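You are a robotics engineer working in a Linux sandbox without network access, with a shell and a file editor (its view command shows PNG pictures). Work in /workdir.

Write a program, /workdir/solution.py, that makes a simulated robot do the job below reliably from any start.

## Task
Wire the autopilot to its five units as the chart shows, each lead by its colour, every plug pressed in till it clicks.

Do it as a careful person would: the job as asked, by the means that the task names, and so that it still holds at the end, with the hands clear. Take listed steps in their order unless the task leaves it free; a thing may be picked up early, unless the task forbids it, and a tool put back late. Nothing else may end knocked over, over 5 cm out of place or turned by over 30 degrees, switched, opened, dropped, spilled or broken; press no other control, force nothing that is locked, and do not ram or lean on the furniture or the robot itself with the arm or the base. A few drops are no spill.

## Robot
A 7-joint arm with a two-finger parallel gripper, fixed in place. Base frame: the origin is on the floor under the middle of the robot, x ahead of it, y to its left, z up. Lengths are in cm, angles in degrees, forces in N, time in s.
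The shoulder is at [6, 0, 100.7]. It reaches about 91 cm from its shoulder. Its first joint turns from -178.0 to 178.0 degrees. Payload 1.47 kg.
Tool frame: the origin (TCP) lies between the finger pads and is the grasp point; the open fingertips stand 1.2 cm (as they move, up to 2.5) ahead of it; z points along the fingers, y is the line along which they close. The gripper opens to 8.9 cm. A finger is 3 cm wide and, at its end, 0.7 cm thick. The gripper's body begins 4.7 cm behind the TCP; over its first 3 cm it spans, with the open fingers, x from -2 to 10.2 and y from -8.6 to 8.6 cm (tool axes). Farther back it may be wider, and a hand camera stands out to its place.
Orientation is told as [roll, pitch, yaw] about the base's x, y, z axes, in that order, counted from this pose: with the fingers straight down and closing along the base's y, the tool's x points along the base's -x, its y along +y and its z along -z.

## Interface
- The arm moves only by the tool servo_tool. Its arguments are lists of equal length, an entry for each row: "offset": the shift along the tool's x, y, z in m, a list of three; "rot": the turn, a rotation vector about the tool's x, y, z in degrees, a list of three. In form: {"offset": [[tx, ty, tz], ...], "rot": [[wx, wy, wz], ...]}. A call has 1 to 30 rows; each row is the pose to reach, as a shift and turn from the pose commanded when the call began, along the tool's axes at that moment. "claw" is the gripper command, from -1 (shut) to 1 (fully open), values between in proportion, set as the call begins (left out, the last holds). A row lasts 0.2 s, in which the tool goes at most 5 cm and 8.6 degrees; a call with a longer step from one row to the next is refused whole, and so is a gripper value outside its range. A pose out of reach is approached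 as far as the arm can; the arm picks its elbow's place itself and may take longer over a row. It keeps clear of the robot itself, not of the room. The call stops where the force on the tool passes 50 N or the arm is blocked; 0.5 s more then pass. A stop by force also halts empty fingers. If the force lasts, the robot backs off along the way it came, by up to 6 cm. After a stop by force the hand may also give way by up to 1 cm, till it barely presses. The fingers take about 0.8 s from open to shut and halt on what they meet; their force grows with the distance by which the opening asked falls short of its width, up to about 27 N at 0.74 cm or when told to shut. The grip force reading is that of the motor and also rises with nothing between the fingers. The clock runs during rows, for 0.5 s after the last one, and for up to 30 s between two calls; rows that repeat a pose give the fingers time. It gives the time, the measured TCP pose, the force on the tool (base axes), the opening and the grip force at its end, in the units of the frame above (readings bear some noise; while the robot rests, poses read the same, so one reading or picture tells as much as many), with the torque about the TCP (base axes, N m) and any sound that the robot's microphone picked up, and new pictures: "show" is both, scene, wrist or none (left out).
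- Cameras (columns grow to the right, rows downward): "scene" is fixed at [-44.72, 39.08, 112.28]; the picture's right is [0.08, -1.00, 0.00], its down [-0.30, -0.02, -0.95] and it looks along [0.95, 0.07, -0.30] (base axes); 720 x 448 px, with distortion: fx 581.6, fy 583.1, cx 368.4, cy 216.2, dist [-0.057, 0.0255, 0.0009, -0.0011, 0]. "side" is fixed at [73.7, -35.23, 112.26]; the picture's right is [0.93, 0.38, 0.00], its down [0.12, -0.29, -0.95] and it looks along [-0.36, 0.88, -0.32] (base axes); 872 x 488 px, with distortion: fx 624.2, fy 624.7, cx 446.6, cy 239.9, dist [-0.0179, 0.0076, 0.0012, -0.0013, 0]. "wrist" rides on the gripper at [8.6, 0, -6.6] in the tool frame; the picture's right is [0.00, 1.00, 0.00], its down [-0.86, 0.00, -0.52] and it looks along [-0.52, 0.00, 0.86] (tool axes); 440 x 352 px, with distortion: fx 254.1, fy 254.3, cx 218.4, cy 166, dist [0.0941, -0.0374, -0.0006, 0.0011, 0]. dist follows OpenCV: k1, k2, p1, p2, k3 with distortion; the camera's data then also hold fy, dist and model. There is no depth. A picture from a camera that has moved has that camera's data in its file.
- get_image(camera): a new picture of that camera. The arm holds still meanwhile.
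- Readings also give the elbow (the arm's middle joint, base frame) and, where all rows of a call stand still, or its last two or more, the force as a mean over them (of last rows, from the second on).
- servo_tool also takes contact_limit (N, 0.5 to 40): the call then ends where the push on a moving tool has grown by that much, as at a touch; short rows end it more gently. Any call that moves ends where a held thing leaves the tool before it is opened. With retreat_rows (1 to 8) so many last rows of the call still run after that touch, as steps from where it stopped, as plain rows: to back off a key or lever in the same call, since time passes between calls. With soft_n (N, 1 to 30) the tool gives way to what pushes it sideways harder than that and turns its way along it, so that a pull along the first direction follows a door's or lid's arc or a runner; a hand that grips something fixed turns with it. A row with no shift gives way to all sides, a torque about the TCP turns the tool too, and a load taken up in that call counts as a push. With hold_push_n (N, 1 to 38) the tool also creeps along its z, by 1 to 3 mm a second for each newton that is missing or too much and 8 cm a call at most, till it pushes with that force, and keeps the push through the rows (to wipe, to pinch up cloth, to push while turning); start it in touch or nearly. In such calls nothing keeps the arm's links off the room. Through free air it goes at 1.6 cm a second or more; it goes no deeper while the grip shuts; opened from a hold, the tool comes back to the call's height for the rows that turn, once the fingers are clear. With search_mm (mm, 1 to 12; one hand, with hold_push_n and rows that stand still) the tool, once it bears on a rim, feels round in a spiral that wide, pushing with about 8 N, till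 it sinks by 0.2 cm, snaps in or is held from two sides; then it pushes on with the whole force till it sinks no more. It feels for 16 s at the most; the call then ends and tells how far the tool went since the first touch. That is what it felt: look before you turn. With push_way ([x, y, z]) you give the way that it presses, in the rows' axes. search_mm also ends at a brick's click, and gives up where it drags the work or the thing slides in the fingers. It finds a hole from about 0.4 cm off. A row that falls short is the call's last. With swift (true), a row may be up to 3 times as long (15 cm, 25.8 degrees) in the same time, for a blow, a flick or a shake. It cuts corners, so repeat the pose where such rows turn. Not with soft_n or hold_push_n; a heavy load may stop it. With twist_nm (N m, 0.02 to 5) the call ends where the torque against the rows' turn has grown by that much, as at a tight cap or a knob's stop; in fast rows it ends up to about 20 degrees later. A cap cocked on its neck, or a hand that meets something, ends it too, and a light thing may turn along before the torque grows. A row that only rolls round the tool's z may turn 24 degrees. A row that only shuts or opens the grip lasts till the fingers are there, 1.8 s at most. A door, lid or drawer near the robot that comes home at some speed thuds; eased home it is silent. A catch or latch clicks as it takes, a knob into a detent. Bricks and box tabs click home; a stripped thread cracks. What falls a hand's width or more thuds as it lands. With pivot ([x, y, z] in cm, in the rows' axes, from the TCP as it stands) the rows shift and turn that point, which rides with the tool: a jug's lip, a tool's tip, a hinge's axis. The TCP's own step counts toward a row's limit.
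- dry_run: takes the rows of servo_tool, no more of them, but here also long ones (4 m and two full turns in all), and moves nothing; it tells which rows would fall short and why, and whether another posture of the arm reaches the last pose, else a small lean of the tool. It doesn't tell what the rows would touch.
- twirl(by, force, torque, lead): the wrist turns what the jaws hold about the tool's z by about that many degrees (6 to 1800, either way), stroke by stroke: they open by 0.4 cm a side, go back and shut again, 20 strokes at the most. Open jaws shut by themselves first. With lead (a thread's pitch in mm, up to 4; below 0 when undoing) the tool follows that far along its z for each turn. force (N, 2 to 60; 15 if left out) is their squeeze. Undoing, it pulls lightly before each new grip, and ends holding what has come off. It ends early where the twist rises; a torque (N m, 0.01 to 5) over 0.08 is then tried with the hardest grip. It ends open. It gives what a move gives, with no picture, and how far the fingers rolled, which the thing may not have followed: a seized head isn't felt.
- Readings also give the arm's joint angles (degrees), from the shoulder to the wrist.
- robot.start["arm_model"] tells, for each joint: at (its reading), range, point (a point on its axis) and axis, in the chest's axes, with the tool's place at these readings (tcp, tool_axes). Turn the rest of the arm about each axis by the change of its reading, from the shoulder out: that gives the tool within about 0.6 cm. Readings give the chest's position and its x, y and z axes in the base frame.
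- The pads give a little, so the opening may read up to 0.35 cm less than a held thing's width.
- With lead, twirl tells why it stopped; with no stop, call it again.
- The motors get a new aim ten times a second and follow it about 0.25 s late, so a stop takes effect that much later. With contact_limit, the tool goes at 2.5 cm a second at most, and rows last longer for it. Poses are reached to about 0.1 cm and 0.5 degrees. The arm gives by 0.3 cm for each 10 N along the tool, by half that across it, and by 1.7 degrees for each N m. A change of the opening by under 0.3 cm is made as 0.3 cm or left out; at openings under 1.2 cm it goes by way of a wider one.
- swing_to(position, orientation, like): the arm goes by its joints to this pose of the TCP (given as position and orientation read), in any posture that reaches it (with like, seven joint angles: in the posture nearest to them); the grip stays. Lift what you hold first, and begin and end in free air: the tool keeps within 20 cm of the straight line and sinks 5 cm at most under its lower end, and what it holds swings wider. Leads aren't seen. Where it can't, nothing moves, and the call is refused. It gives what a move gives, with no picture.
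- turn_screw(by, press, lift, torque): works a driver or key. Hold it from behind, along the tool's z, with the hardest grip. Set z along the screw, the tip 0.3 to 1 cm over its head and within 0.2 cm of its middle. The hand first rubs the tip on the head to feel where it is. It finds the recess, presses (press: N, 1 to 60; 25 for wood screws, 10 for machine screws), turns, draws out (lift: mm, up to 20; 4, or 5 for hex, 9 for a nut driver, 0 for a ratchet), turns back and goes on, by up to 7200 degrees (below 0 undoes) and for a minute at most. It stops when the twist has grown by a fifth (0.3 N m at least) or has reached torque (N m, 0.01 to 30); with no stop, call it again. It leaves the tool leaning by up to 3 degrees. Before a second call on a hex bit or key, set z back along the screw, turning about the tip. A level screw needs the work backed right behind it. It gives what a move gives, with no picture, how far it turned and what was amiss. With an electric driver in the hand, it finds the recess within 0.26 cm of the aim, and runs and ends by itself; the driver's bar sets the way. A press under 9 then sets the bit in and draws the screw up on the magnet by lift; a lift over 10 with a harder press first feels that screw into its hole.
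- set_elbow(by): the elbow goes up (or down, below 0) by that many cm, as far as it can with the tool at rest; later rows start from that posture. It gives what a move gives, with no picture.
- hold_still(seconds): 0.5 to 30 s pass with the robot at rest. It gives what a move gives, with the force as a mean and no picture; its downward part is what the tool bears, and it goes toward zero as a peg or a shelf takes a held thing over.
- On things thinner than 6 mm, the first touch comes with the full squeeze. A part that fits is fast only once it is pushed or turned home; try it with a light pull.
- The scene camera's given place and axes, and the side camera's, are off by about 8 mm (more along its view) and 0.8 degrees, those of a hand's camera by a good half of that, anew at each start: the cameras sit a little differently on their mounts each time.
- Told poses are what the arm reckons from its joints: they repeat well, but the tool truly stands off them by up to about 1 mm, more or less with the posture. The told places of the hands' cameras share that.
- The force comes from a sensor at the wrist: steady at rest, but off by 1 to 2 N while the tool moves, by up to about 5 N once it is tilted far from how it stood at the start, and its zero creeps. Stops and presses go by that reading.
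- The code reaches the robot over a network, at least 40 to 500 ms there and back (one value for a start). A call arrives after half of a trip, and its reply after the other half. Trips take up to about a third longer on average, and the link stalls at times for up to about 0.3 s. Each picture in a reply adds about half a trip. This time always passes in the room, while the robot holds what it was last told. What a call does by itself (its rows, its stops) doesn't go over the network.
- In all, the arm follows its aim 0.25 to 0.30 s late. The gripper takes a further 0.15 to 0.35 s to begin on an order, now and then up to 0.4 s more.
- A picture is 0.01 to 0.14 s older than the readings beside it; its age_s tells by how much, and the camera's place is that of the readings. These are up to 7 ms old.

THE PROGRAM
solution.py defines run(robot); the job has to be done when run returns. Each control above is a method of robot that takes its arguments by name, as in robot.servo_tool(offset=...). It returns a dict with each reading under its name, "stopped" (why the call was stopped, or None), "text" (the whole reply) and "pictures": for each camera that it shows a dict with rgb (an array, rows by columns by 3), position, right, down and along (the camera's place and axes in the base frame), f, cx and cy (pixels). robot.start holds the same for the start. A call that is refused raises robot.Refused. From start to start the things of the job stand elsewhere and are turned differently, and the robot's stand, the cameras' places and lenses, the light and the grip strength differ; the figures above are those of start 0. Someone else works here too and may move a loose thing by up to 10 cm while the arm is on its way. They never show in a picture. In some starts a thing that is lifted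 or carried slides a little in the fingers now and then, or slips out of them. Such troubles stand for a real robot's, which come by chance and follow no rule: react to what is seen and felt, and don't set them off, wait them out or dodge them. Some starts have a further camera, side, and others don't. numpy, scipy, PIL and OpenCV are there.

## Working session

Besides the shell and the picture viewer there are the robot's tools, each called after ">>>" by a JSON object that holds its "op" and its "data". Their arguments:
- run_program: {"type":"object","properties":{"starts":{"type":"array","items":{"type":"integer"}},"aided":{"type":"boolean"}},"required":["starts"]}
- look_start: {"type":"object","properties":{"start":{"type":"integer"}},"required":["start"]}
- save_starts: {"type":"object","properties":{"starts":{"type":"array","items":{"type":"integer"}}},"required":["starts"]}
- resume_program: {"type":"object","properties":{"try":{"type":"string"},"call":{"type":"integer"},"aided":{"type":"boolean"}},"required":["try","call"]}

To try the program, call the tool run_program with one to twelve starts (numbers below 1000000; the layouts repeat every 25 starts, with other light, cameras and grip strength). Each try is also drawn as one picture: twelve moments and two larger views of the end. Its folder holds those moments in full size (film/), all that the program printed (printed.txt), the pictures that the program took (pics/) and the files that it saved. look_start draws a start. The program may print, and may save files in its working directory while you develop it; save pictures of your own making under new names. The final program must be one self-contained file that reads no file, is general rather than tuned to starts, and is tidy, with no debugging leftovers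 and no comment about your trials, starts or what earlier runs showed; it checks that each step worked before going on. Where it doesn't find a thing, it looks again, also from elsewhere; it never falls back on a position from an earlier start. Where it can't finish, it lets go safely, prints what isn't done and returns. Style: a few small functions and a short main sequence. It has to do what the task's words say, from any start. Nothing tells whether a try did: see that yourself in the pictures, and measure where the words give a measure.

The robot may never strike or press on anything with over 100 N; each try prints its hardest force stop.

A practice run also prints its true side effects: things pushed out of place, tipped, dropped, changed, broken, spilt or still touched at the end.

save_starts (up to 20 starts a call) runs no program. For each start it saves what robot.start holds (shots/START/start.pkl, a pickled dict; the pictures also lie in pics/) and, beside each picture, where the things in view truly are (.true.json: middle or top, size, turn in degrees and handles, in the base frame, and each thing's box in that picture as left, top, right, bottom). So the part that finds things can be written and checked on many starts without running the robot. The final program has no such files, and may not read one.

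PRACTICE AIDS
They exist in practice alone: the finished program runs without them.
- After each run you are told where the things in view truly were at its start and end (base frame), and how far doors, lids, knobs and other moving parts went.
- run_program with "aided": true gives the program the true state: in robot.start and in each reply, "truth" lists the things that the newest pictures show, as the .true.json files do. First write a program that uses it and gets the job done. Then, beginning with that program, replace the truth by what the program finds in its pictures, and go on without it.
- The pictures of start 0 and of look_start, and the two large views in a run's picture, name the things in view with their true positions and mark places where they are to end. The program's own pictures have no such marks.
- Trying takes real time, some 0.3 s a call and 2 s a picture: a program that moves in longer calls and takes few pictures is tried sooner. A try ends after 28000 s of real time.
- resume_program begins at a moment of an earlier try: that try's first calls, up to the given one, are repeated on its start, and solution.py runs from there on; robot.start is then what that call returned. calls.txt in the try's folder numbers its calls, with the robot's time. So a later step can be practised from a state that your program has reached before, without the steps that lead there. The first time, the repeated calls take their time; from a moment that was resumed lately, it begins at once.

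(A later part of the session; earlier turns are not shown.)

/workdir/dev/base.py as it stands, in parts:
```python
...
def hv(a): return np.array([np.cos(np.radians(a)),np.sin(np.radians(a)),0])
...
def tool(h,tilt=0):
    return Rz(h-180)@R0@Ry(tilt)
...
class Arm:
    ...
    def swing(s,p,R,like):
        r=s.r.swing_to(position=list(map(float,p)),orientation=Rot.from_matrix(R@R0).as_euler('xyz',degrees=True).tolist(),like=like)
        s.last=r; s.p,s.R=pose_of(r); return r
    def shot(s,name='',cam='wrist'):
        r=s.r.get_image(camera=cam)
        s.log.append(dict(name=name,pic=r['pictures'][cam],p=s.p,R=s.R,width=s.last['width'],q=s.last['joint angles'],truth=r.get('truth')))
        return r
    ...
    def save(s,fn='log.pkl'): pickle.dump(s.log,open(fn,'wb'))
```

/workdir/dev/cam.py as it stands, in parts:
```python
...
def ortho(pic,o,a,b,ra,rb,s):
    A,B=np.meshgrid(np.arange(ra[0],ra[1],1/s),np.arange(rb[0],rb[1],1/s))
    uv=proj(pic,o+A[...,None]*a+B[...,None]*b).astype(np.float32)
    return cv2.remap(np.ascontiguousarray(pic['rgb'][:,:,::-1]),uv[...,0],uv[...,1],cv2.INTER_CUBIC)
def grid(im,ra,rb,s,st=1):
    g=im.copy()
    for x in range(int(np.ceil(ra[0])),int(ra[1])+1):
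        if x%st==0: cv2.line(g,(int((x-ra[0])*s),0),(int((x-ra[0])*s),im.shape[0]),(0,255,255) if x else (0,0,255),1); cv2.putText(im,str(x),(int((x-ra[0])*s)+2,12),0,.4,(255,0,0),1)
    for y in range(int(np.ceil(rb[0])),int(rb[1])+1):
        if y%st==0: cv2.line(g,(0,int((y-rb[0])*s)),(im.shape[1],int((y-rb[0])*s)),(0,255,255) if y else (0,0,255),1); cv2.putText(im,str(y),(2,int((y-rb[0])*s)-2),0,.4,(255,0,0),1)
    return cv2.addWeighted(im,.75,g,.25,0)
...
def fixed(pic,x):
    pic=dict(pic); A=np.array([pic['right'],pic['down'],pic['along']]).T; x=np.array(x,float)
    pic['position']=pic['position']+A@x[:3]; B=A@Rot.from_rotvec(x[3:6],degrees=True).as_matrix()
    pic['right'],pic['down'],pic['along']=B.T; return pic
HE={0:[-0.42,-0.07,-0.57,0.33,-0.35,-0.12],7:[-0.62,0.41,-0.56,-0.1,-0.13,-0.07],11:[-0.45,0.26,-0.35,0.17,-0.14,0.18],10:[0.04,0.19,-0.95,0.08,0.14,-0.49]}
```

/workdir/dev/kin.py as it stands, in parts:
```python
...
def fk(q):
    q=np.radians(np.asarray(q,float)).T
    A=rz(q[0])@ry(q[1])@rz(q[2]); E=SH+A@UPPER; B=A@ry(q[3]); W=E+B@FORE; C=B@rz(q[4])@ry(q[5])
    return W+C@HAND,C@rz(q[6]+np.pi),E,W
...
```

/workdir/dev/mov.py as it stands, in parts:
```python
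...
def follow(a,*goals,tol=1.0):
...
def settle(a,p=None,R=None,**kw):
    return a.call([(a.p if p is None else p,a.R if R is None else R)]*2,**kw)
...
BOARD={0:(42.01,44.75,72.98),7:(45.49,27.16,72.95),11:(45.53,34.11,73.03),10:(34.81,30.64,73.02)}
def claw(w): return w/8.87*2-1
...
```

>>> {"op": "resume_program", "data": {"try": "009_start7", "call": 105, "aided": true}}

```text
start 7: the program crashed; ended at 194 s after 34 calls; force stops 0; side effects: none; picture: runs/010_start7/film.png
truly, at the start (base frame, cm): red lead middle [16.3, 44.9, 73.3]; red plug middle [22.5, 38.4, 73.6], turned -123.0 degrees; red plug middle [24.9, 42.1, 73.6], turned -123.0 degrees; blue lead middle [20.3, 56.1, 73.3]; blue plug middle [26.8, 49.9, 73.6], turned -119.0 degrees; blue plug middle [28.9, 53.7, 73.6], turned -119.0 degrees; yellow lead middle [33.6, 64.1, 73.3]; yellow plug middle [35.3, 55.0, 73.6], turned -155.0 degrees; yellow plug middle [39.3, 56.9, 73.6], turned -155.0 degrees; green lead middle [73.2, 3.1, 73.3]; green plug middle [66.4, 9.2, 73.6], turned 35.0 degrees; green plug middle [70.0, 11.7, 73.6], turned 35.0 degrees; white lead middle [64.7, -1.0, 73.3]; white plug middle [57.0, 4.0, 73.6], turned 43.0 degrees; white plug middle [60.2, 7.0, 73.6], turned 43.0 degrees
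truly, at the end (base frame, cm): red lead middle [35.3, 40.3, 80.9]; red plug middle [32.6, 35.4, 76.8], turned -167.0 degrees; red plug middle [28.7, 41.7, 73.9], turned -133.0 degrees; blue lead middle [39.5, 39.7, 78.1]; blue plug middle [38.2, 41.0, 77.0], turned 135.0 degrees; blue plug middle [31.6, 46.7, 74.1], turned 123.0 degrees; yellow lead middle [33.6, 64.1, 73.3]; yellow plug middle [35.3, 55.0, 73.6], turned -155.0 degrees; yellow plug middle [39.3, 56.9, 73.6], turned -155.0 degrees; green lead middle [73.2, 3.1, 73.3]; green plug middle [66.4, 9.2, 73.6], turned 35.0 degrees; green plug middle [70.0, 11.7, 73.6], turned 35.0 degrees; white lead middle [58.1, 17.6, 80.9]; white plug middle [53.8, 14.2, 76.4], turned 70.0 degrees; white plug middle [59.4, 11.1, 73.9], turned 43.0 degrees; wiring chart middle [64.2, 41.4, 87.5], turned -57.0 degrees
  maxstep [2. 2. 1. 1. 5. 2. 6.] end [109. -28. -59. 147. -47.  23.  27.] [0.]
  maxstep [6. 6. 8. 4. 6. 5. 6.] end [114.   7. -68. 112.   7.  65.  63.] [0.06]
  maxstep [8. 6. 6. 1. 6. 1. 9.] end [ 132.  -28.  -71.  122.  -28.   70. -126.] [0.13]
  maxstep [5. 6. 5. 1. 7. 1. 9.] end [130.  13. -73. 111.  13.  66. -48.] [0.16]
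  maxstep [6. 3. 5. 1. 3. 1. 6.] end [106.  14. -60. 106.  13.  67. -18.] [0.]
  maxstep [10.  9. 11.  5. 11.  5.  9.] end [ 74. -22. -62. 144. -41.  21.  24.] [0.]
  maxstep [10.  4.  8.  8.  4.  9.  6.] end [ 133.  -31. -108.   97.  -31.   74.   51.] [2.34]
  maxstep [7. 4. 6. 2. 3. 2. 9.] end [ 96. -12. -77. 118. -12.  65. 144.] [1.09]
  maxstep [4. 3. 3. 0. 2. 1. 9.] end [120. -37. -84. 112. -38.  76. -51.] [0.56]
  maxstep [2. 3. 2. 1. 3. 2. 9.] end [135. -34. -99. 102. -35.  75.  24.] [1.59]
Traceback (most recent call last):
  File "solution.py", line 145, in run
    look(B+Y*18+UP*12,B-Y*8+UP*42,'chart')
    ~~~~^^^^^^^^^^^^^^^^^^^^^^^^^^^^^^^^^^
  File "solution.py", line 140, in look
    follow(a,best[1:],tol=3); robot.hold_still(seconds=.5); a.shot(name)
             ~~~~^^^^
TypeError: 'NoneType' object is not subscriptable
```

```bash
cd /workdir; tail -4 runs/009_start7/calls.txt; ls runs
```

```text
102 139.3 s get_image
103 140.9 s servo_tool
104 141.2 s get_image
105 141.8 s get_image
003_start0
004_start0
005_start0
005_start10
005_start11
005_start7
006_start7
007_start7
008_start7
009_start7
010_start7
```

```bash
cd /workdir; cat > dev/e8.py <<'E'
def run(robot):
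    a=Arm(robot); B=np.array(BOARD[7]); X,Y=hv(-45),hv(45)
    a.swing(*fk([45,-10,0,115,0,60,0])[:2],[45,-10,0,115,0,60,0])
    for dx in (-12,12):
        follow(a,(B+X*dx+Y*0+UP*30,tool(45,65)),tol=3); robot.hold_still(seconds=.5); a.shot('chart')
    c=robot.start['pictures']['side']
    z=c['down']; x=-c['along']; R=Rot.from_matrix(np.array([x,np.cross(z,x),z]).T).as_matrix()
    follow(a,(np.array([50,-10,105.]),tool(0,0)),(c['position']+c['along']*35+c['down']*6,R),tol=3)
    for w in (8.87,3,1.2):
        settle(a,claw=claw(w)); robot.hold_still(seconds=1); a.shot('g','side')
    a.save()
E
cat dev/base.py dev/kin.py dev/mov.py dev/e8.py > solution.py
cat >> dev/cam.py <<'E'
import json,glob
def load(d,cam='wrist'):
    out=[]
    for f in sorted(glob.glob(f'{d}/pics/*_{cam}.json')):
        p={k:(np.array(v) if isinstance(v,list) else v) for k,v in json.load(open(f)).items()}
        p['rgb']=np.ascontiguousarray(cv2.imread(f[:-4]+'png')[:,:,::-1]); p['file']=f; out.append(p)
    return out
def mont(ims,nc,fn='dev/v.png'):
    ims=list(ims)
    while len(ims)%nc: ims.append(np.zeros_like(ims[0]))
    cv2.imwrite(fn,np.vstack([np.hstack(ims[i:i+nc]) for i in range(0,len(ims),nc)]))
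E
python3 - <<'E'
import sys;sys.path.insert(0,'dev')
from cam import *
L=load('runs/010_start7');print(len(L)); mont([p['rgb'][:,:,::-1] for p in L[-10:-2]],4,'dev/v2.png')
E
```

```text
10
```

>>> {"op": "run_program", "data": {"starts": [7], "aided": true}}

```text
start 7: the program ran to its end; ended at 33 s after 21 calls; force stops 0; side effects: none; picture: runs/011_start7/film.png
truly, at the start (base frame, cm): red lead middle [16.3, 44.9, 73.3]; red plug middle [22.5, 38.4, 73.6], turned -123.0 degrees; red plug middle [24.9, 42.1, 73.6], turned -123.0 degrees; blue lead middle [20.3, 56.1, 73.3]; blue plug middle [26.8, 49.9, 73.6], turned -119.0 degrees; blue plug middle [28.9, 53.7, 73.6], turned -119.0 degrees; yellow lead middle [33.6, 64.1, 73.3]; yellow plug middle [35.3, 55.0, 73.6], turned -155.0 degrees; yellow plug middle [39.3, 56.9, 73.6], turned -155.0 degrees; green lead middle [73.2, 3.1, 73.3]; green plug middle [66.4, 9.2, 73.6], turned 35.0 degrees; green plug middle [70.0, 11.7, 73.6], turned 35.0 degrees; white lead middle [64.7, -1.0, 73.3]; white plug middle [57.0, 4.0, 73.6], turned 43.0 degrees; white plug middle [60.2, 7.0, 73.6], turned 43.0 degrees
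truly, at the end (base frame, cm): red lead middle [16.3, 44.9, 73.3]; red plug middle [22.5, 38.4, 73.6], turned -123.0 degrees; red plug middle [24.9, 42.1, 73.6], turned -123.0 degrees; blue lead middle [20.3, 56.1, 73.3]; blue plug middle [26.8, 49.9, 73.6], turned -119.0 degrees; blue plug middle [28.9, 53.7, 73.6], turned -119.0 degrees; yellow lead middle [33.6, 64.1, 73.3]; yellow plug middle [35.3, 55.0, 73.6], turned -155.0 degrees; yellow plug middle [39.3, 56.9, 73.6], turned -155.0 degrees; green lead middle [73.2, 3.1, 73.3]; green plug middle [66.4, 9.2, 73.6], turned 35.0 degrees; green plug middle [70.0, 11.7, 73.6], turned 35.0 degrees; white lead middle [64.7, -1.0, 73.3]; white plug middle [57.0, 4.0, 73.6], turned 43.0 degrees; white plug middle [60.2, 7.0, 73.6], turned 43.0 degrees
  maxstep [ 3.  5.  4.  9.  2. 16.  0.] end [ 37. -19.  16. 163.   9. -30.   0.] [5.33]
  maxstep [10.  3. 14.  3.  4.  3.  3.] end [ 90. -39. -76. 151. -19. -15. -27.] [0.87]
  maxstep [ 8.  3.  6.  4.  5. 11.  9.] end [ 65. -27. -93. 122. -47.  59.  90.] [1.08]
```

View /workdir/dev/v2.png

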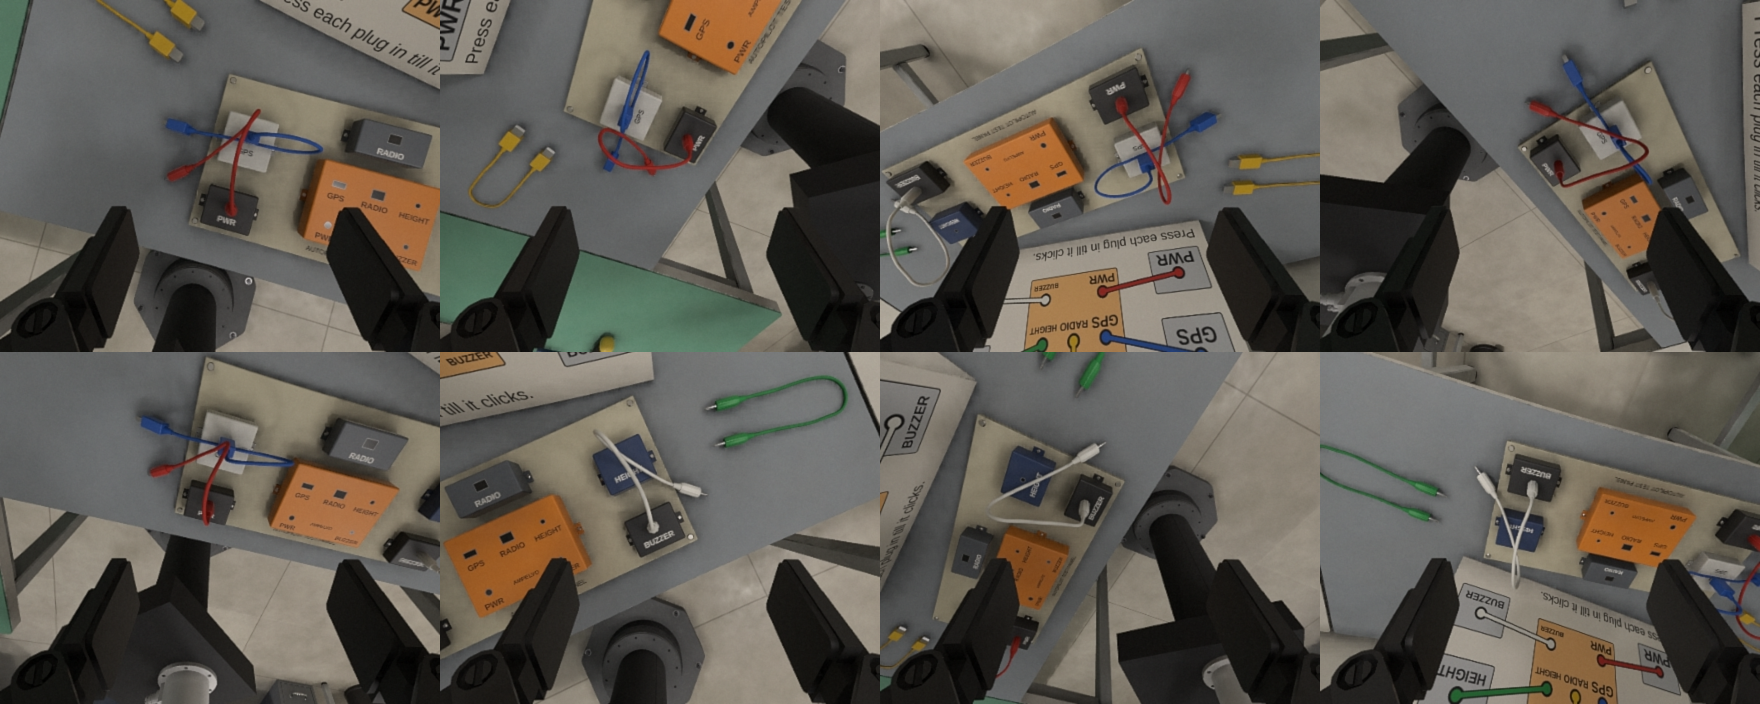

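```bash
cd /workdir; python3 - <<'E'
import sys;sys.path.insert(0,'dev')
from cam import *
from base import *
L=pickle.load(open('runs/011_start7/log.pkl','rb'))
ims=[]
for i in (2,3,4):
    l=L[i];ra=(-9,9);rb=(-17,4);s=30
    im=ortho(l['pic'],l['p'],l['R'][:,1],l['R'][:,2],ra,rb,s)
    ims.append(grid((255*(im/255.)**.6).astype(np.uint8),ra,rb,s))
mont(ims,3)
c=np.array([64.2,41.4,72.95]);X=hv(-57);Y=hv(33)
best=[]
ra=(-23,23);rb=(-33,2)
pics=[fixed(l['pic'],HE[7]) for l in L[:2]]
for y0 in np.arange(-7.5,-5,.1):
  for t in np.arange(14,30,.5):
    U=Y*np.sin(np.radians(t))+UP*np.cos(np.radians(t))
    a,b=[ortho(p,c+Y*y0,X,-U,(-12,10),(-22,-2),5).astype(float) for p in pics]; m=(a.sum(2)>90)&(b.sum(2)>90)
    best.append((-np.corrcoef(a[m].ravel(),b[m].ravel())[0,1],y0,t))
print(sorted(best)[:3]); _,y0,t=min(best); U=Y*np.sin(np.radians(t))+UP*np.cos(np.radians(t))
mont([grid(ortho(p,c+Y*y0,X,-U,ra,rb,18),ra,rb,18,2) for p in pics],2,'dev/v2.png')
ims=[]
for s in range(18,25):
    d=pickle.load(open(f'shots/{s}/start.pkl','rb'))['pictures']; ims.append(cv2.resize(d['scene']['rgb'][:,:,::-1],(450,280),interpolation=cv2.INTER_AREA))
mont(ims,4,'dev/v3.png')
E
```

```text
[(np.float64(-0.9342564099231024), np.float64(-7.000000000000002), np.float64(18.0)), (np.float64(-0.9337969462362493), np.float64(-6.900000000000002), np.float64(18.0)), (np.float64(-0.9319351703407073), np.float64(-7.100000000000001), np.float64(18.5))]
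```

View /workdir/dev/v.png

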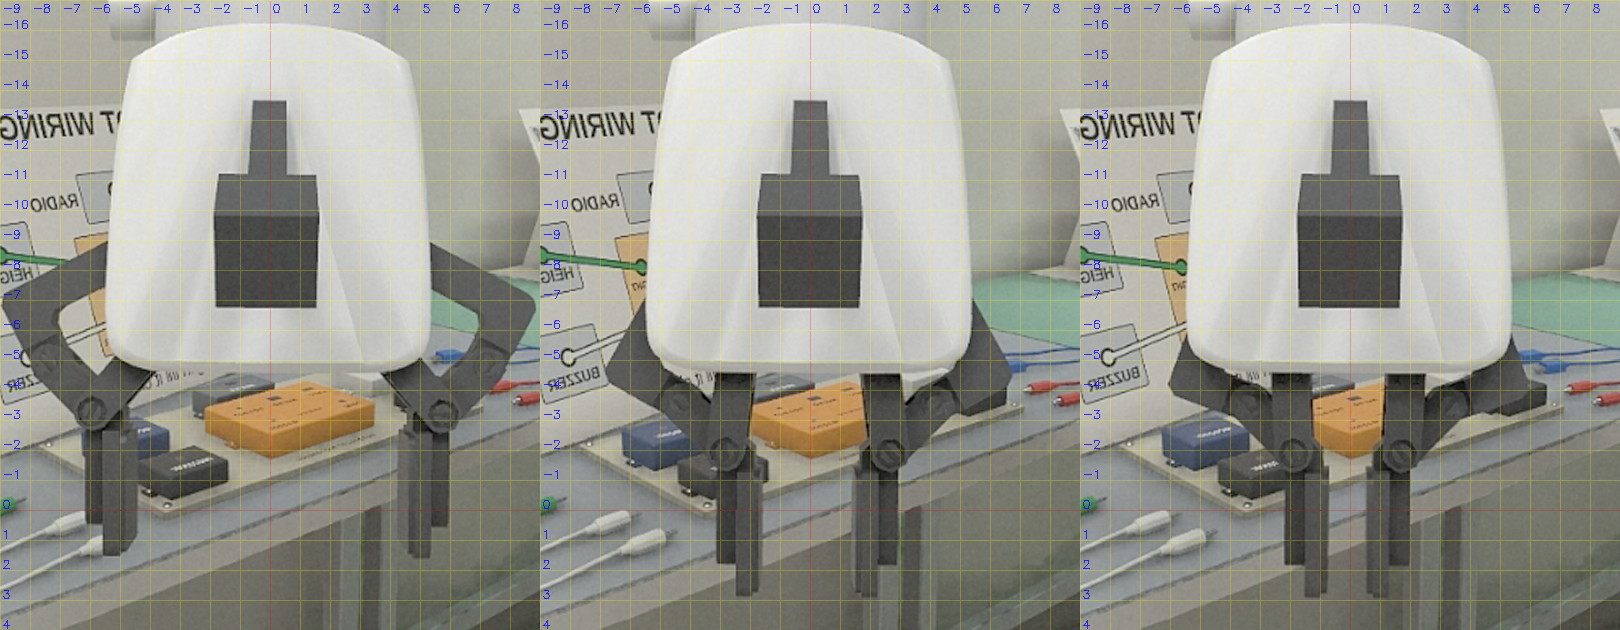

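View /workdir/dev/v2.png

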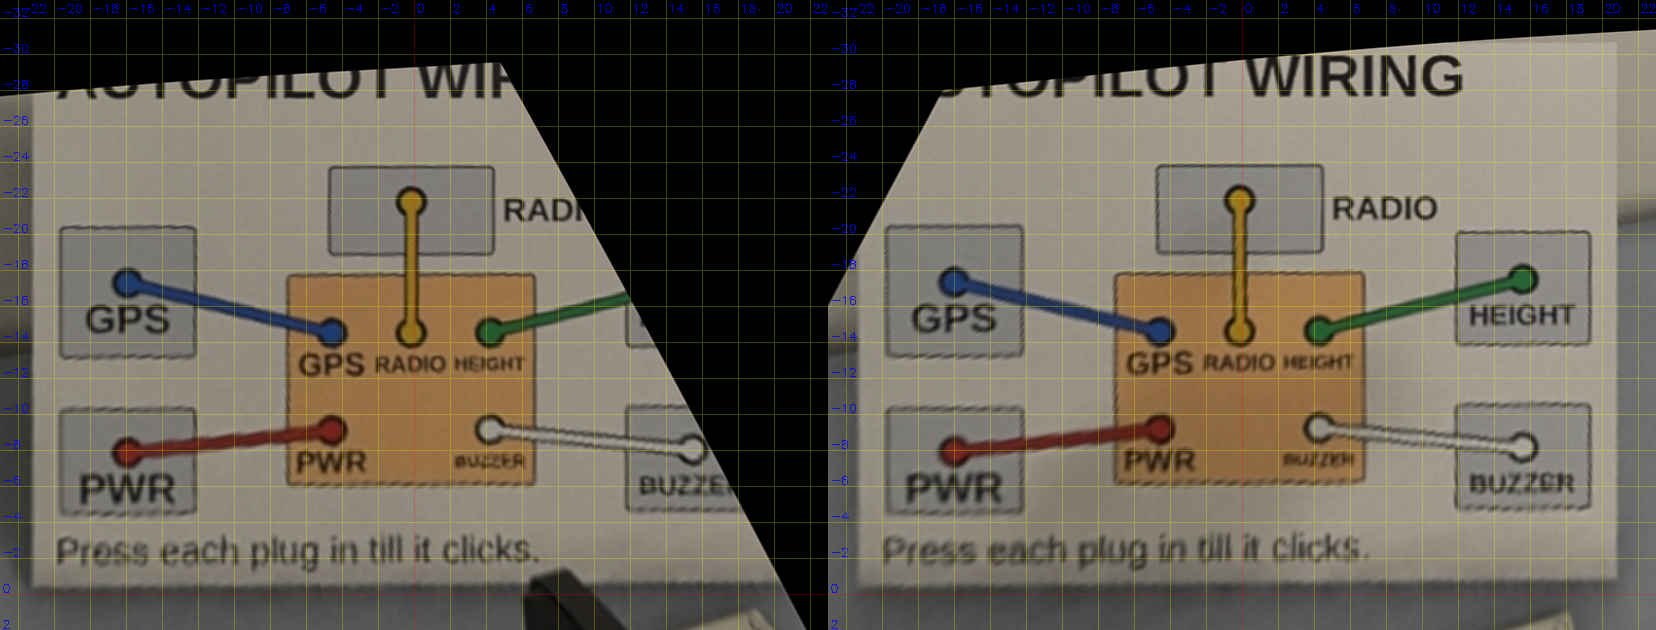

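View /workdir/dev/v3.png

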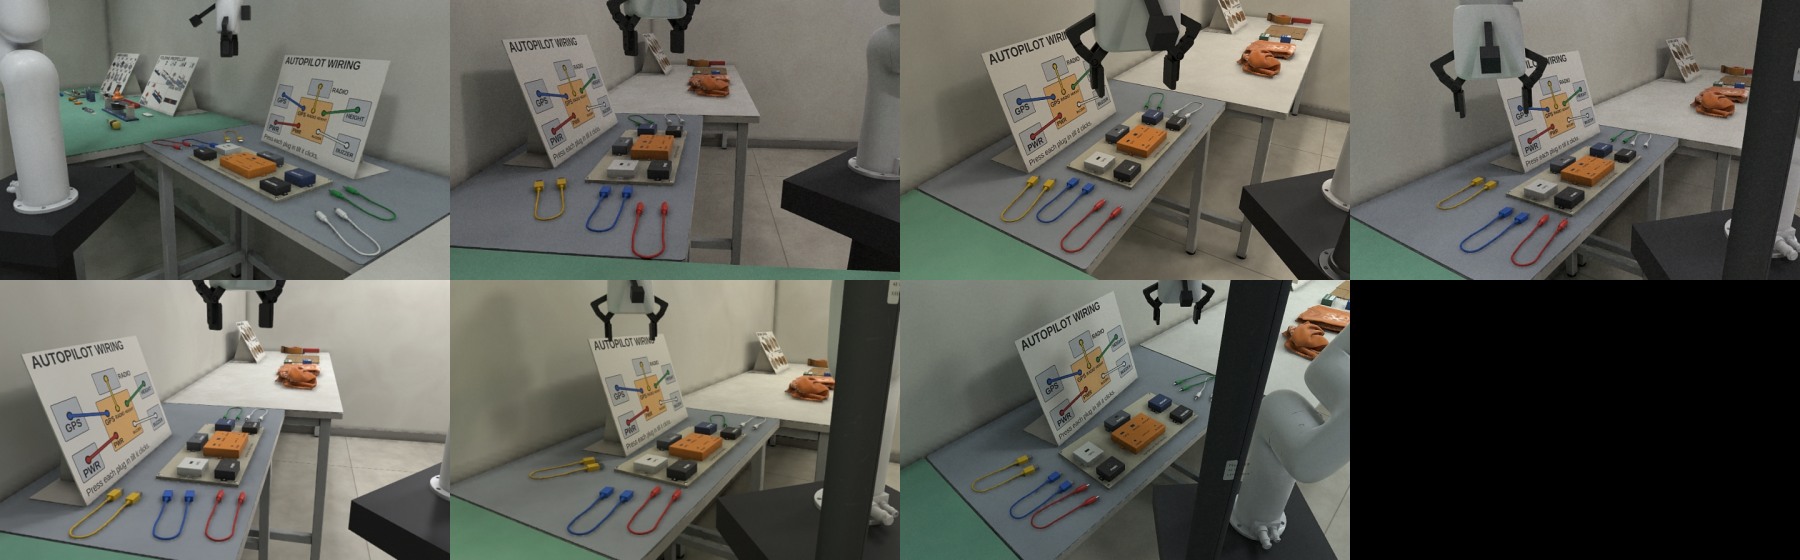

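```bash
cd /workdir; python3 - <<'E'
import sys;sys.path.insert(0,'dev')
from cam import *
from base import *
L=pickle.load(open('runs/005_start7/log.pkl','rb')); B=np.array([45.49,27.16,72.95]);X,Y=hv(-45),hv(45)
pics=[fixed(l['pic'],HE[7]) for l in L]
for z in np.arange(.2,1.2,.1):
    a,b=[ortho(pics[i],B+UP*z,X,-Y,(-5,5),(4.9,6.6),20).astype(float) for i in (1,7)]; print(round(z,1),np.corrcoef(a[...,1].ravel(),b[...,1].ravel())[0,1].round(2),end='; ')
ra=(-20,20);rb=(-12.5,8.5)
mont([grid(ortho(pics[1],B+UP*z,X,-Y,ra,rb,24),ra,rb,24) for z in (3.1,.6)],2)
print()
for s in range(25):
    d=pickle.load(open(f'shots/{s}/start.pkl','rb'))['pictures']['wrist']; T=json.load(open(f'shots/{s}/pics/000_wrist.true.json'))['things']
    h=cv2.cvtColor(d['rgb'],cv2.COLOR_RGB2HSV_FULL); o={}
    for t in T:
        if 'plug' in t['name']:
            l,tp,r,b=t['box']; w=h[max(tp-3,0):b+3,max(l-3,0):r+3].reshape(-1,3).astype(int)
            if len(w)<50: continue
            k=np.argsort(-(w[:,2] if 'white' in t['name'] else w[:,1]*w[:,2]))[:20]; w2=w[k].copy(); w2[:,0]=(w2[:,0]+20)%256-20; v=np.median(w2,0)*[360/256,1,1]; o[t['name'][:1]]=v.astype(int).tolist(); o['bg']=(np.median(w,0)*[360/256,1,1]).astype(int).tolist()
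    if s%2==0: print(s,o)
E
```

```text
0.2 0.48; 0.3 0.54; 0.4 0.61; 0.5 0.65; 0.6 0.67; 0.7 0.66; 0.8 0.64; 0.9 0.59; 1.0 0.53; 1.1 0.47; Traceback (most recent call last):
  File "<stdin>", line 16, in <module>
KeyError: 'box'
```

View /workdir/dev/v.png

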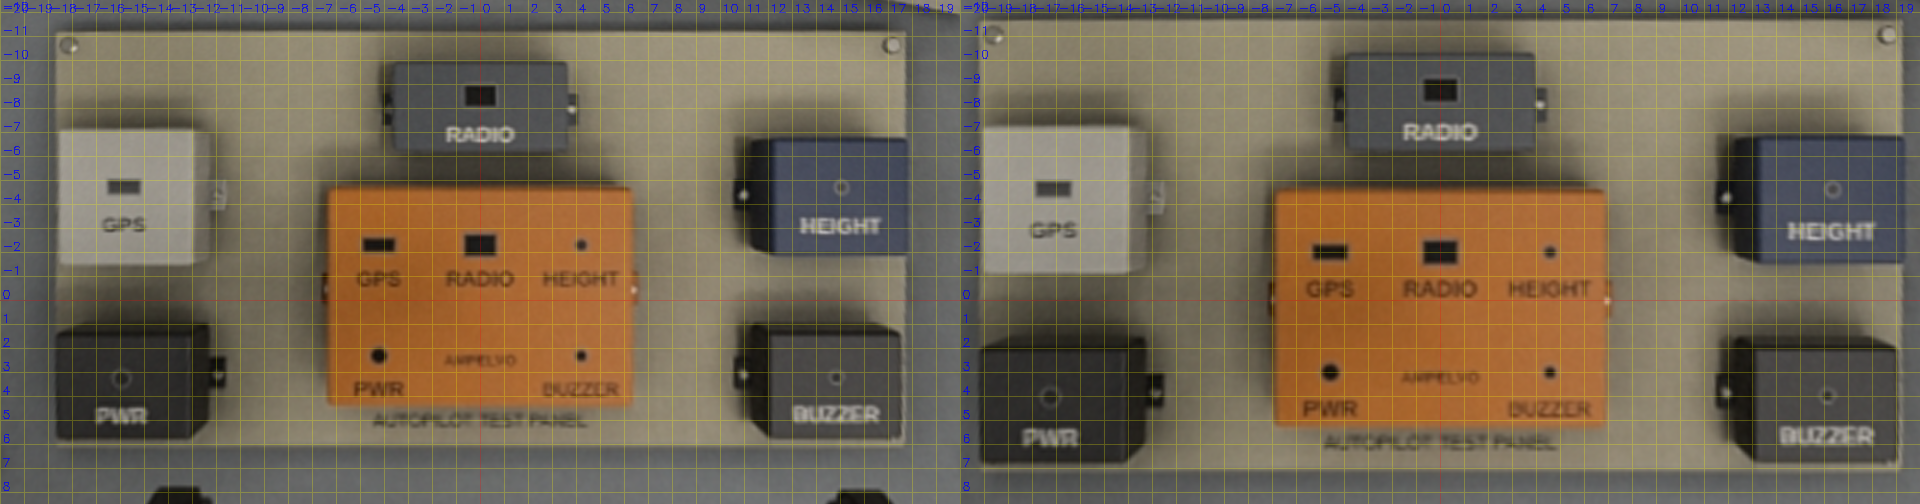

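```bash
cd /workdir && ls dev runs && cat dev/base.py dev/kin.py dev/mov.py
```

```text
dev:
ba1.py
base.py
cam.py
e1.py
e2.py
e3.py
e4.py
e5.py
e6.py
e7.py
e8.py
kin.py
lay.png
lay.py
m_scene0.png
m_scene1.png
m_scene2.png
m_side0.png
m_side1.png
m_side2.png
m_wrist0.png
m_wrist1.png
m_wrist2.png
mont.py
mov.py
show.py
v.png
v2.png
v3.png

runs:
003_start0
004_start0
005_start0
005_start10
005_start11
005_start7
006_start7
007_start7
008_start7
009_start7
010_start7
011_start7
import numpy as np, cv2, pickle
from scipy.spatial.transform import Rotation as Rot
R0=np.diag([-1.,1,-1]); UP=np.array([0,0,1.]); SH=np.array([6,0,100.7])
def pose_of(r):
    return np.array(r['position'],float), Rot.from_euler('xyz',r['orientation'],degrees=True).as_matrix()@R0
def Rz(a): return Rot.from_euler('z',a,degrees=True).as_matrix()
def Ry(a): return Rot.from_euler('y',a,degrees=True).as_matrix()
def Rx(a): return Rot.from_euler('x',a,degrees=True).as_matrix()
def hv(a): return np.array([np.cos(np.radians(a)),np.sin(np.radians(a)),0])
def unit(v): return v/np.linalg.norm(v)
def bearing(p): return np.degrees(np.arctan2(p[1]-SH[1],p[0]-SH[0]))
def tool(h,tilt=0):
    return Rz(h-180)@R0@Ry(tilt)
def split(p,R):
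    z=R[:,2]; ax=np.cross(-UP,z); s=np.linalg.norm(ax)
    sw=ax/max(s,1e-9)*np.arctan2(s,-z[2])
    x=Rot.from_rotvec(-sw).apply(R[:,0].copy()); b=bearing(p-24.7*z)
    return sw,b+(np.degrees(np.arctan2(x[1],x[0]))-b+180)%360-180
def join(sw,h): return Rot.from_rotvec(sw).as_matrix()@tool(h)
def brief(r):
    return ' | '.join(l for l in r['text'].split('\n') if not l.startswith(('chest','elbow','joints allow','moment')))
class Arm:
    def __init__(s,robot):
        s.r=robot; s.last=robot.start; s.p,s.R=pose_of(s.last); s.log=[]
    def call(s,poses,**kw):
        r=s.r.servo_tool(offset=[(s.R.T@(p-s.p)/100).tolist() for p,R in poses],rot=[Rot.from_matrix(s.R.T@R).as_rotvec(degrees=True).tolist() for p,R in poses],**kw)
        s.last=r; s.p,s.R=pose_of(r); return r
    def go(s,p=None,R=None,step=4.0,turn=6.5,**kw):
        p=s.p if p is None else np.array(p,float); R=s.R if R is None else R
        (w0,h0),(w1,h1)=split(s.p,s.R),split(p,R)
        n=max(1,int(np.ceil(max(np.linalg.norm(p-s.p)/step,np.hypot(np.degrees(np.linalg.norm(w1-w0)),h1-h0)/turn))))
        P=[(s.p+(p-s.p)*f,join(w0+(w1-w0)*f,h0+(h1-h0)*f)) for f in np.arange(1,n+1)/n]
        for i in range(0,n,20):
            r=s.call(P[i:i+20],**kw)
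            if r['stopped'] or 'out of reach' in r['text']: print('!!',brief(r)); break
        return r
    def swing(s,p,R,like):
        r=s.r.swing_to(position=list(map(float,p)),orientation=Rot.from_matrix(R@R0).as_euler('xyz',degrees=True).tolist(),like=like)
        s.last=r; s.p,s.R=pose_of(r); return r
    def shot(s,name='',cam='wrist'):
        r=s.r.get_image(camera=cam)
        s.log.append(dict(name=name,pic=r['pictures'][cam],p=s.p,R=s.R,width=s.last['width'],q=s.last['joint angles'],truth=r.get('truth')))
        return r
    def view(s,t,d,h,tilt,name,roll=0):
        R=tool(h,tilt)@Rx(roll); cam=t-R@np.array([-.517,0,.856])*d
        r=s.go(cam-R@np.array([8.6,0,-6.6]),R); print(name,brief(r)); return s.shot(name)
    def save(s,fn='log.pkl'): pickle.dump(s.log,open(fn,'wb'))
LO=np.array([-175,-116,-175,-3,-175,-95,-175.]); HI=np.array([175,118,175,181,175,178,175.])
def rz(a):
    c,s=np.cos(a),np.sin(a); o=np.zeros_like(c)
    return np.stack([c,-s,o,s,c,o,o,o,o+1],-1).reshape(np.shape(a)+(3,3))
def ry(a):
    c,s=np.cos(a),np.sin(a); o=np.zeros_like(c)
    return np.stack([c,o,s,o,o+1,o,-s,o,c],-1).reshape(np.shape(a)+(3,3))
UPPER=np.array([5.25,0,29.3]); FORE=np.array([-7.75,0,34.25]); HAND=np.array([-7.6,0,24.7])
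def fk(q):
    q=np.radians(np.asarray(q,float)).T
    A=rz(q[0])@ry(q[1])@rz(q[2]); E=SH+A@UPPER; B=A@ry(q[3]); W=E+B@FORE; C=B@rz(q[4])@ry(q[5])
    return W+C@HAND,C@rz(q[6]+np.pi),E,W
def ik(p,R,step=3.):
    q7=np.radians(np.arange(-171,171.1,step)); C=R@rz(-q7-np.pi); W=p-C@HAND-SH; d=np.linalg.norm(W,axis=1)
    a,b=np.linalg.norm(UPPER),np.linalg.norm(FORE); c=(d*d-a*a-b*b)/(2*a*b); k=abs(c)<1
    q7,C,W,d=q7[k],C[k],W[k],d[k]; q4=np.arccos(c[k])+np.arctan2(UPPER[0],UPPER[2])-np.arctan2(FORE[0],FORE[2])
    w0=(UPPER+ry(q4)@FORE)/d[:,None]; f0=ry(q4)[:,:,2]; n0=np.cross([0,1.,0],w0); w=W/d[:,None]
    a6=C[:,:,1]; aw=(a6*w).sum(1); e1=a6-aw[:,None]*w; m=np.linalg.norm(e1,axis=1)+1e-9; e1/=m[:,None]
    cs=-(f0*w0).sum(1)*aw/((f0*n0).sum(1)*m); k=abs(cs)<1; out=[]
    for sg in (1,-1):
        n=cs[k,None]*e1[k]+sg*np.sqrt(1-cs[k,None]**2)*np.cross(w[k],e1[k])
        A=np.stack([n,np.cross(w[k],n),w[k]],-1)@np.stack([n0[k],np.cross(w0[k],n0[k]),w0[k]],-2)
        D=np.swapaxes(A@ry(q4[k]),1,2)@C[k]
        q5=np.arctan2(-D[:,0,1],D[:,1,1]); q6=np.arctan2(-D[:,2,0],D[:,2,2])
        for s2 in (1,-1):
            out.append(np.stack([np.arctan2(s2*A[:,1,2],s2*A[:,0,2]),s2*np.arccos(np.clip(A[:,2,2],-1,1)),np.arctan2(s2*A[:,2,1],-s2*A[:,2,0]),q4[k],q5,q6,q7[k]],1))
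    Q=np.degrees(np.concatenate(out))
    return Q[((Q>LO+4)&(Q<HI-4)).all(1)]
np.set_printoptions(precision=2,suppress=True,linewidth=200)
JW=np.array([.7,1.5,.7,1.5,.7,1,.5])
def strain(Q):
    p,R,E,W=fk(Q); over=lambda x:np.maximum(x,0)**2
    r=np.radians(Q); U=SH[:2]+29.3*np.sin(r[:,1:2])*np.c_[np.cos(r[:,0]),np.sin(r[:,0])]
    m=np.min([np.linalg.norm(P-[-10,17],axis=1) for P in (U,E[:,:2],(E+W)[:,:2]/2,W[:,:2])],0)
    return (over(16-m)*1.+over(112-E[:,2])*.05+over(Q[:,3]-150)*.03+over(40-Q[:,3])*.02+over(20-abs(Q[:,5]))*.02+over(abs(Q[:,[0,2,4,6]])-130).sum(1)*.004
            +over(90-W[:,2])*.1+over(abs(Q[:,2])-60)*.001+over(-75-Q[:,5])*.02)
def plan(q0,poses):
    prev=np.array([q0],float); cost=np.zeros(1); back=[]
    for k,(p,R) in enumerate(poses):
        Q=ik(p,R)
        if not len(Q): return None
        d=(((Q[:,None]-prev[None])*JW)**2).sum(2)*.01+cost; j=d.argmin(1)
        cost=d.min(1)+strain(Q)*(1 if k==len(poses)-1 else .1); back.append((Q,j)); prev=Q
    i=cost.argmin(); out=[]
    for Q,j in back[::-1]: out.append(Q[i]); i=j[i]
    return np.array(out[::-1])
def between(p0,R0_,p1,R1,way=0):
    (w0,h0),(w1,h1)=split(p0,R0_),split(p1,R1); h1+=360*way
    n=max(1,int(np.ceil(max(np.linalg.norm(p1-p0)/2.5,np.hypot(np.degrees(np.linalg.norm(w1-w0)),h1-h0)/8))))
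    return [(p0+(p1-p0)*f,join(w0+(w1-w0)*f,h0+(h1-h0)*f)) for f in np.arange(1,n+1)/n]
def follow(a,*goals,tol=1.0):
    poses=[]; cur=(a.p,a.R)
    for g in goals: poses+=between(*cur,*g); cur=g
    q0=np.array(a.last['joint angles']); Q=plan(q0,poses); Q=np.vstack([q0,Q]); P=np.array([a.p]+[p for p,R in poses]); i=0
    print('  maxstep',abs(np.diff(Q,axis=0)).max(0).round(0),'end',Q[-1].round(0),strain(Q[-1:]))
    while i<len(Q)-1:
        j=i+1
        while j+1<len(Q):
            f=np.linspace(0,1,j+2-i)[:,None]
            if np.linalg.norm(fk(Q[i]+f*(Q[j+1]-Q[i]))[0]-P[i:j+2],axis=1).max()>tol: break
            j+=1
        try: r=a.swing(*poses[j-1],Q[j].tolist())
        except a.r.Refused as e:
            print('  refused',P[i],P[j],Q[i].round(),Q[j].round()); r=a.go(*poses[j-1])
        i=j
        if r['stopped']: print('!!',brief(r)); break
def settle(a,p=None,R=None,**kw):
    return a.call([(a.p if p is None else p,a.R if R is None else R)]*2,**kw)
def grip_pose(F,d,n,al,k,low=.08):
    c,s=np.cos(np.radians(al)),np.sin(np.radians(al)); z=-n*c+d*s; x=d*c+n*s; R=np.array([x,np.cross(z,x),z]).T
    return F-d*k-n*(.6-low)-R@np.array([-1.5,0,2.5]),R
PIN=dict(red=1.0,blue=.9,yellow=1.3,green=1.4,white=1.4)
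SOCK=dict(blue=((-15,4.7,2.8),(-4.2,2.3,3.2)),yellow=((0,8.5,3.2),(0,2.3,3.2)),green=((15,4.7,3.2),(4.2,2.3,3.2)),red=((-15,-3.3,3),(-4.2,-2.3,3.2)),white=((15,-3.3,2.8),(4.2,-2.3,3.2)))
BOARD={0:(42.01,44.75,72.98),7:(45.49,27.16,72.95),11:(45.53,34.11,73.03),10:(34.81,30.64,73.02)}
def claw(w): return w/8.87*2-1
def plugs(a,col):
    T=a.shot(col,'scene')['truth']+a.shot(col,'side')['truth']
    return list({tuple(t['centre']):t for t in T if t['name']==col+' plug'}.values())
```

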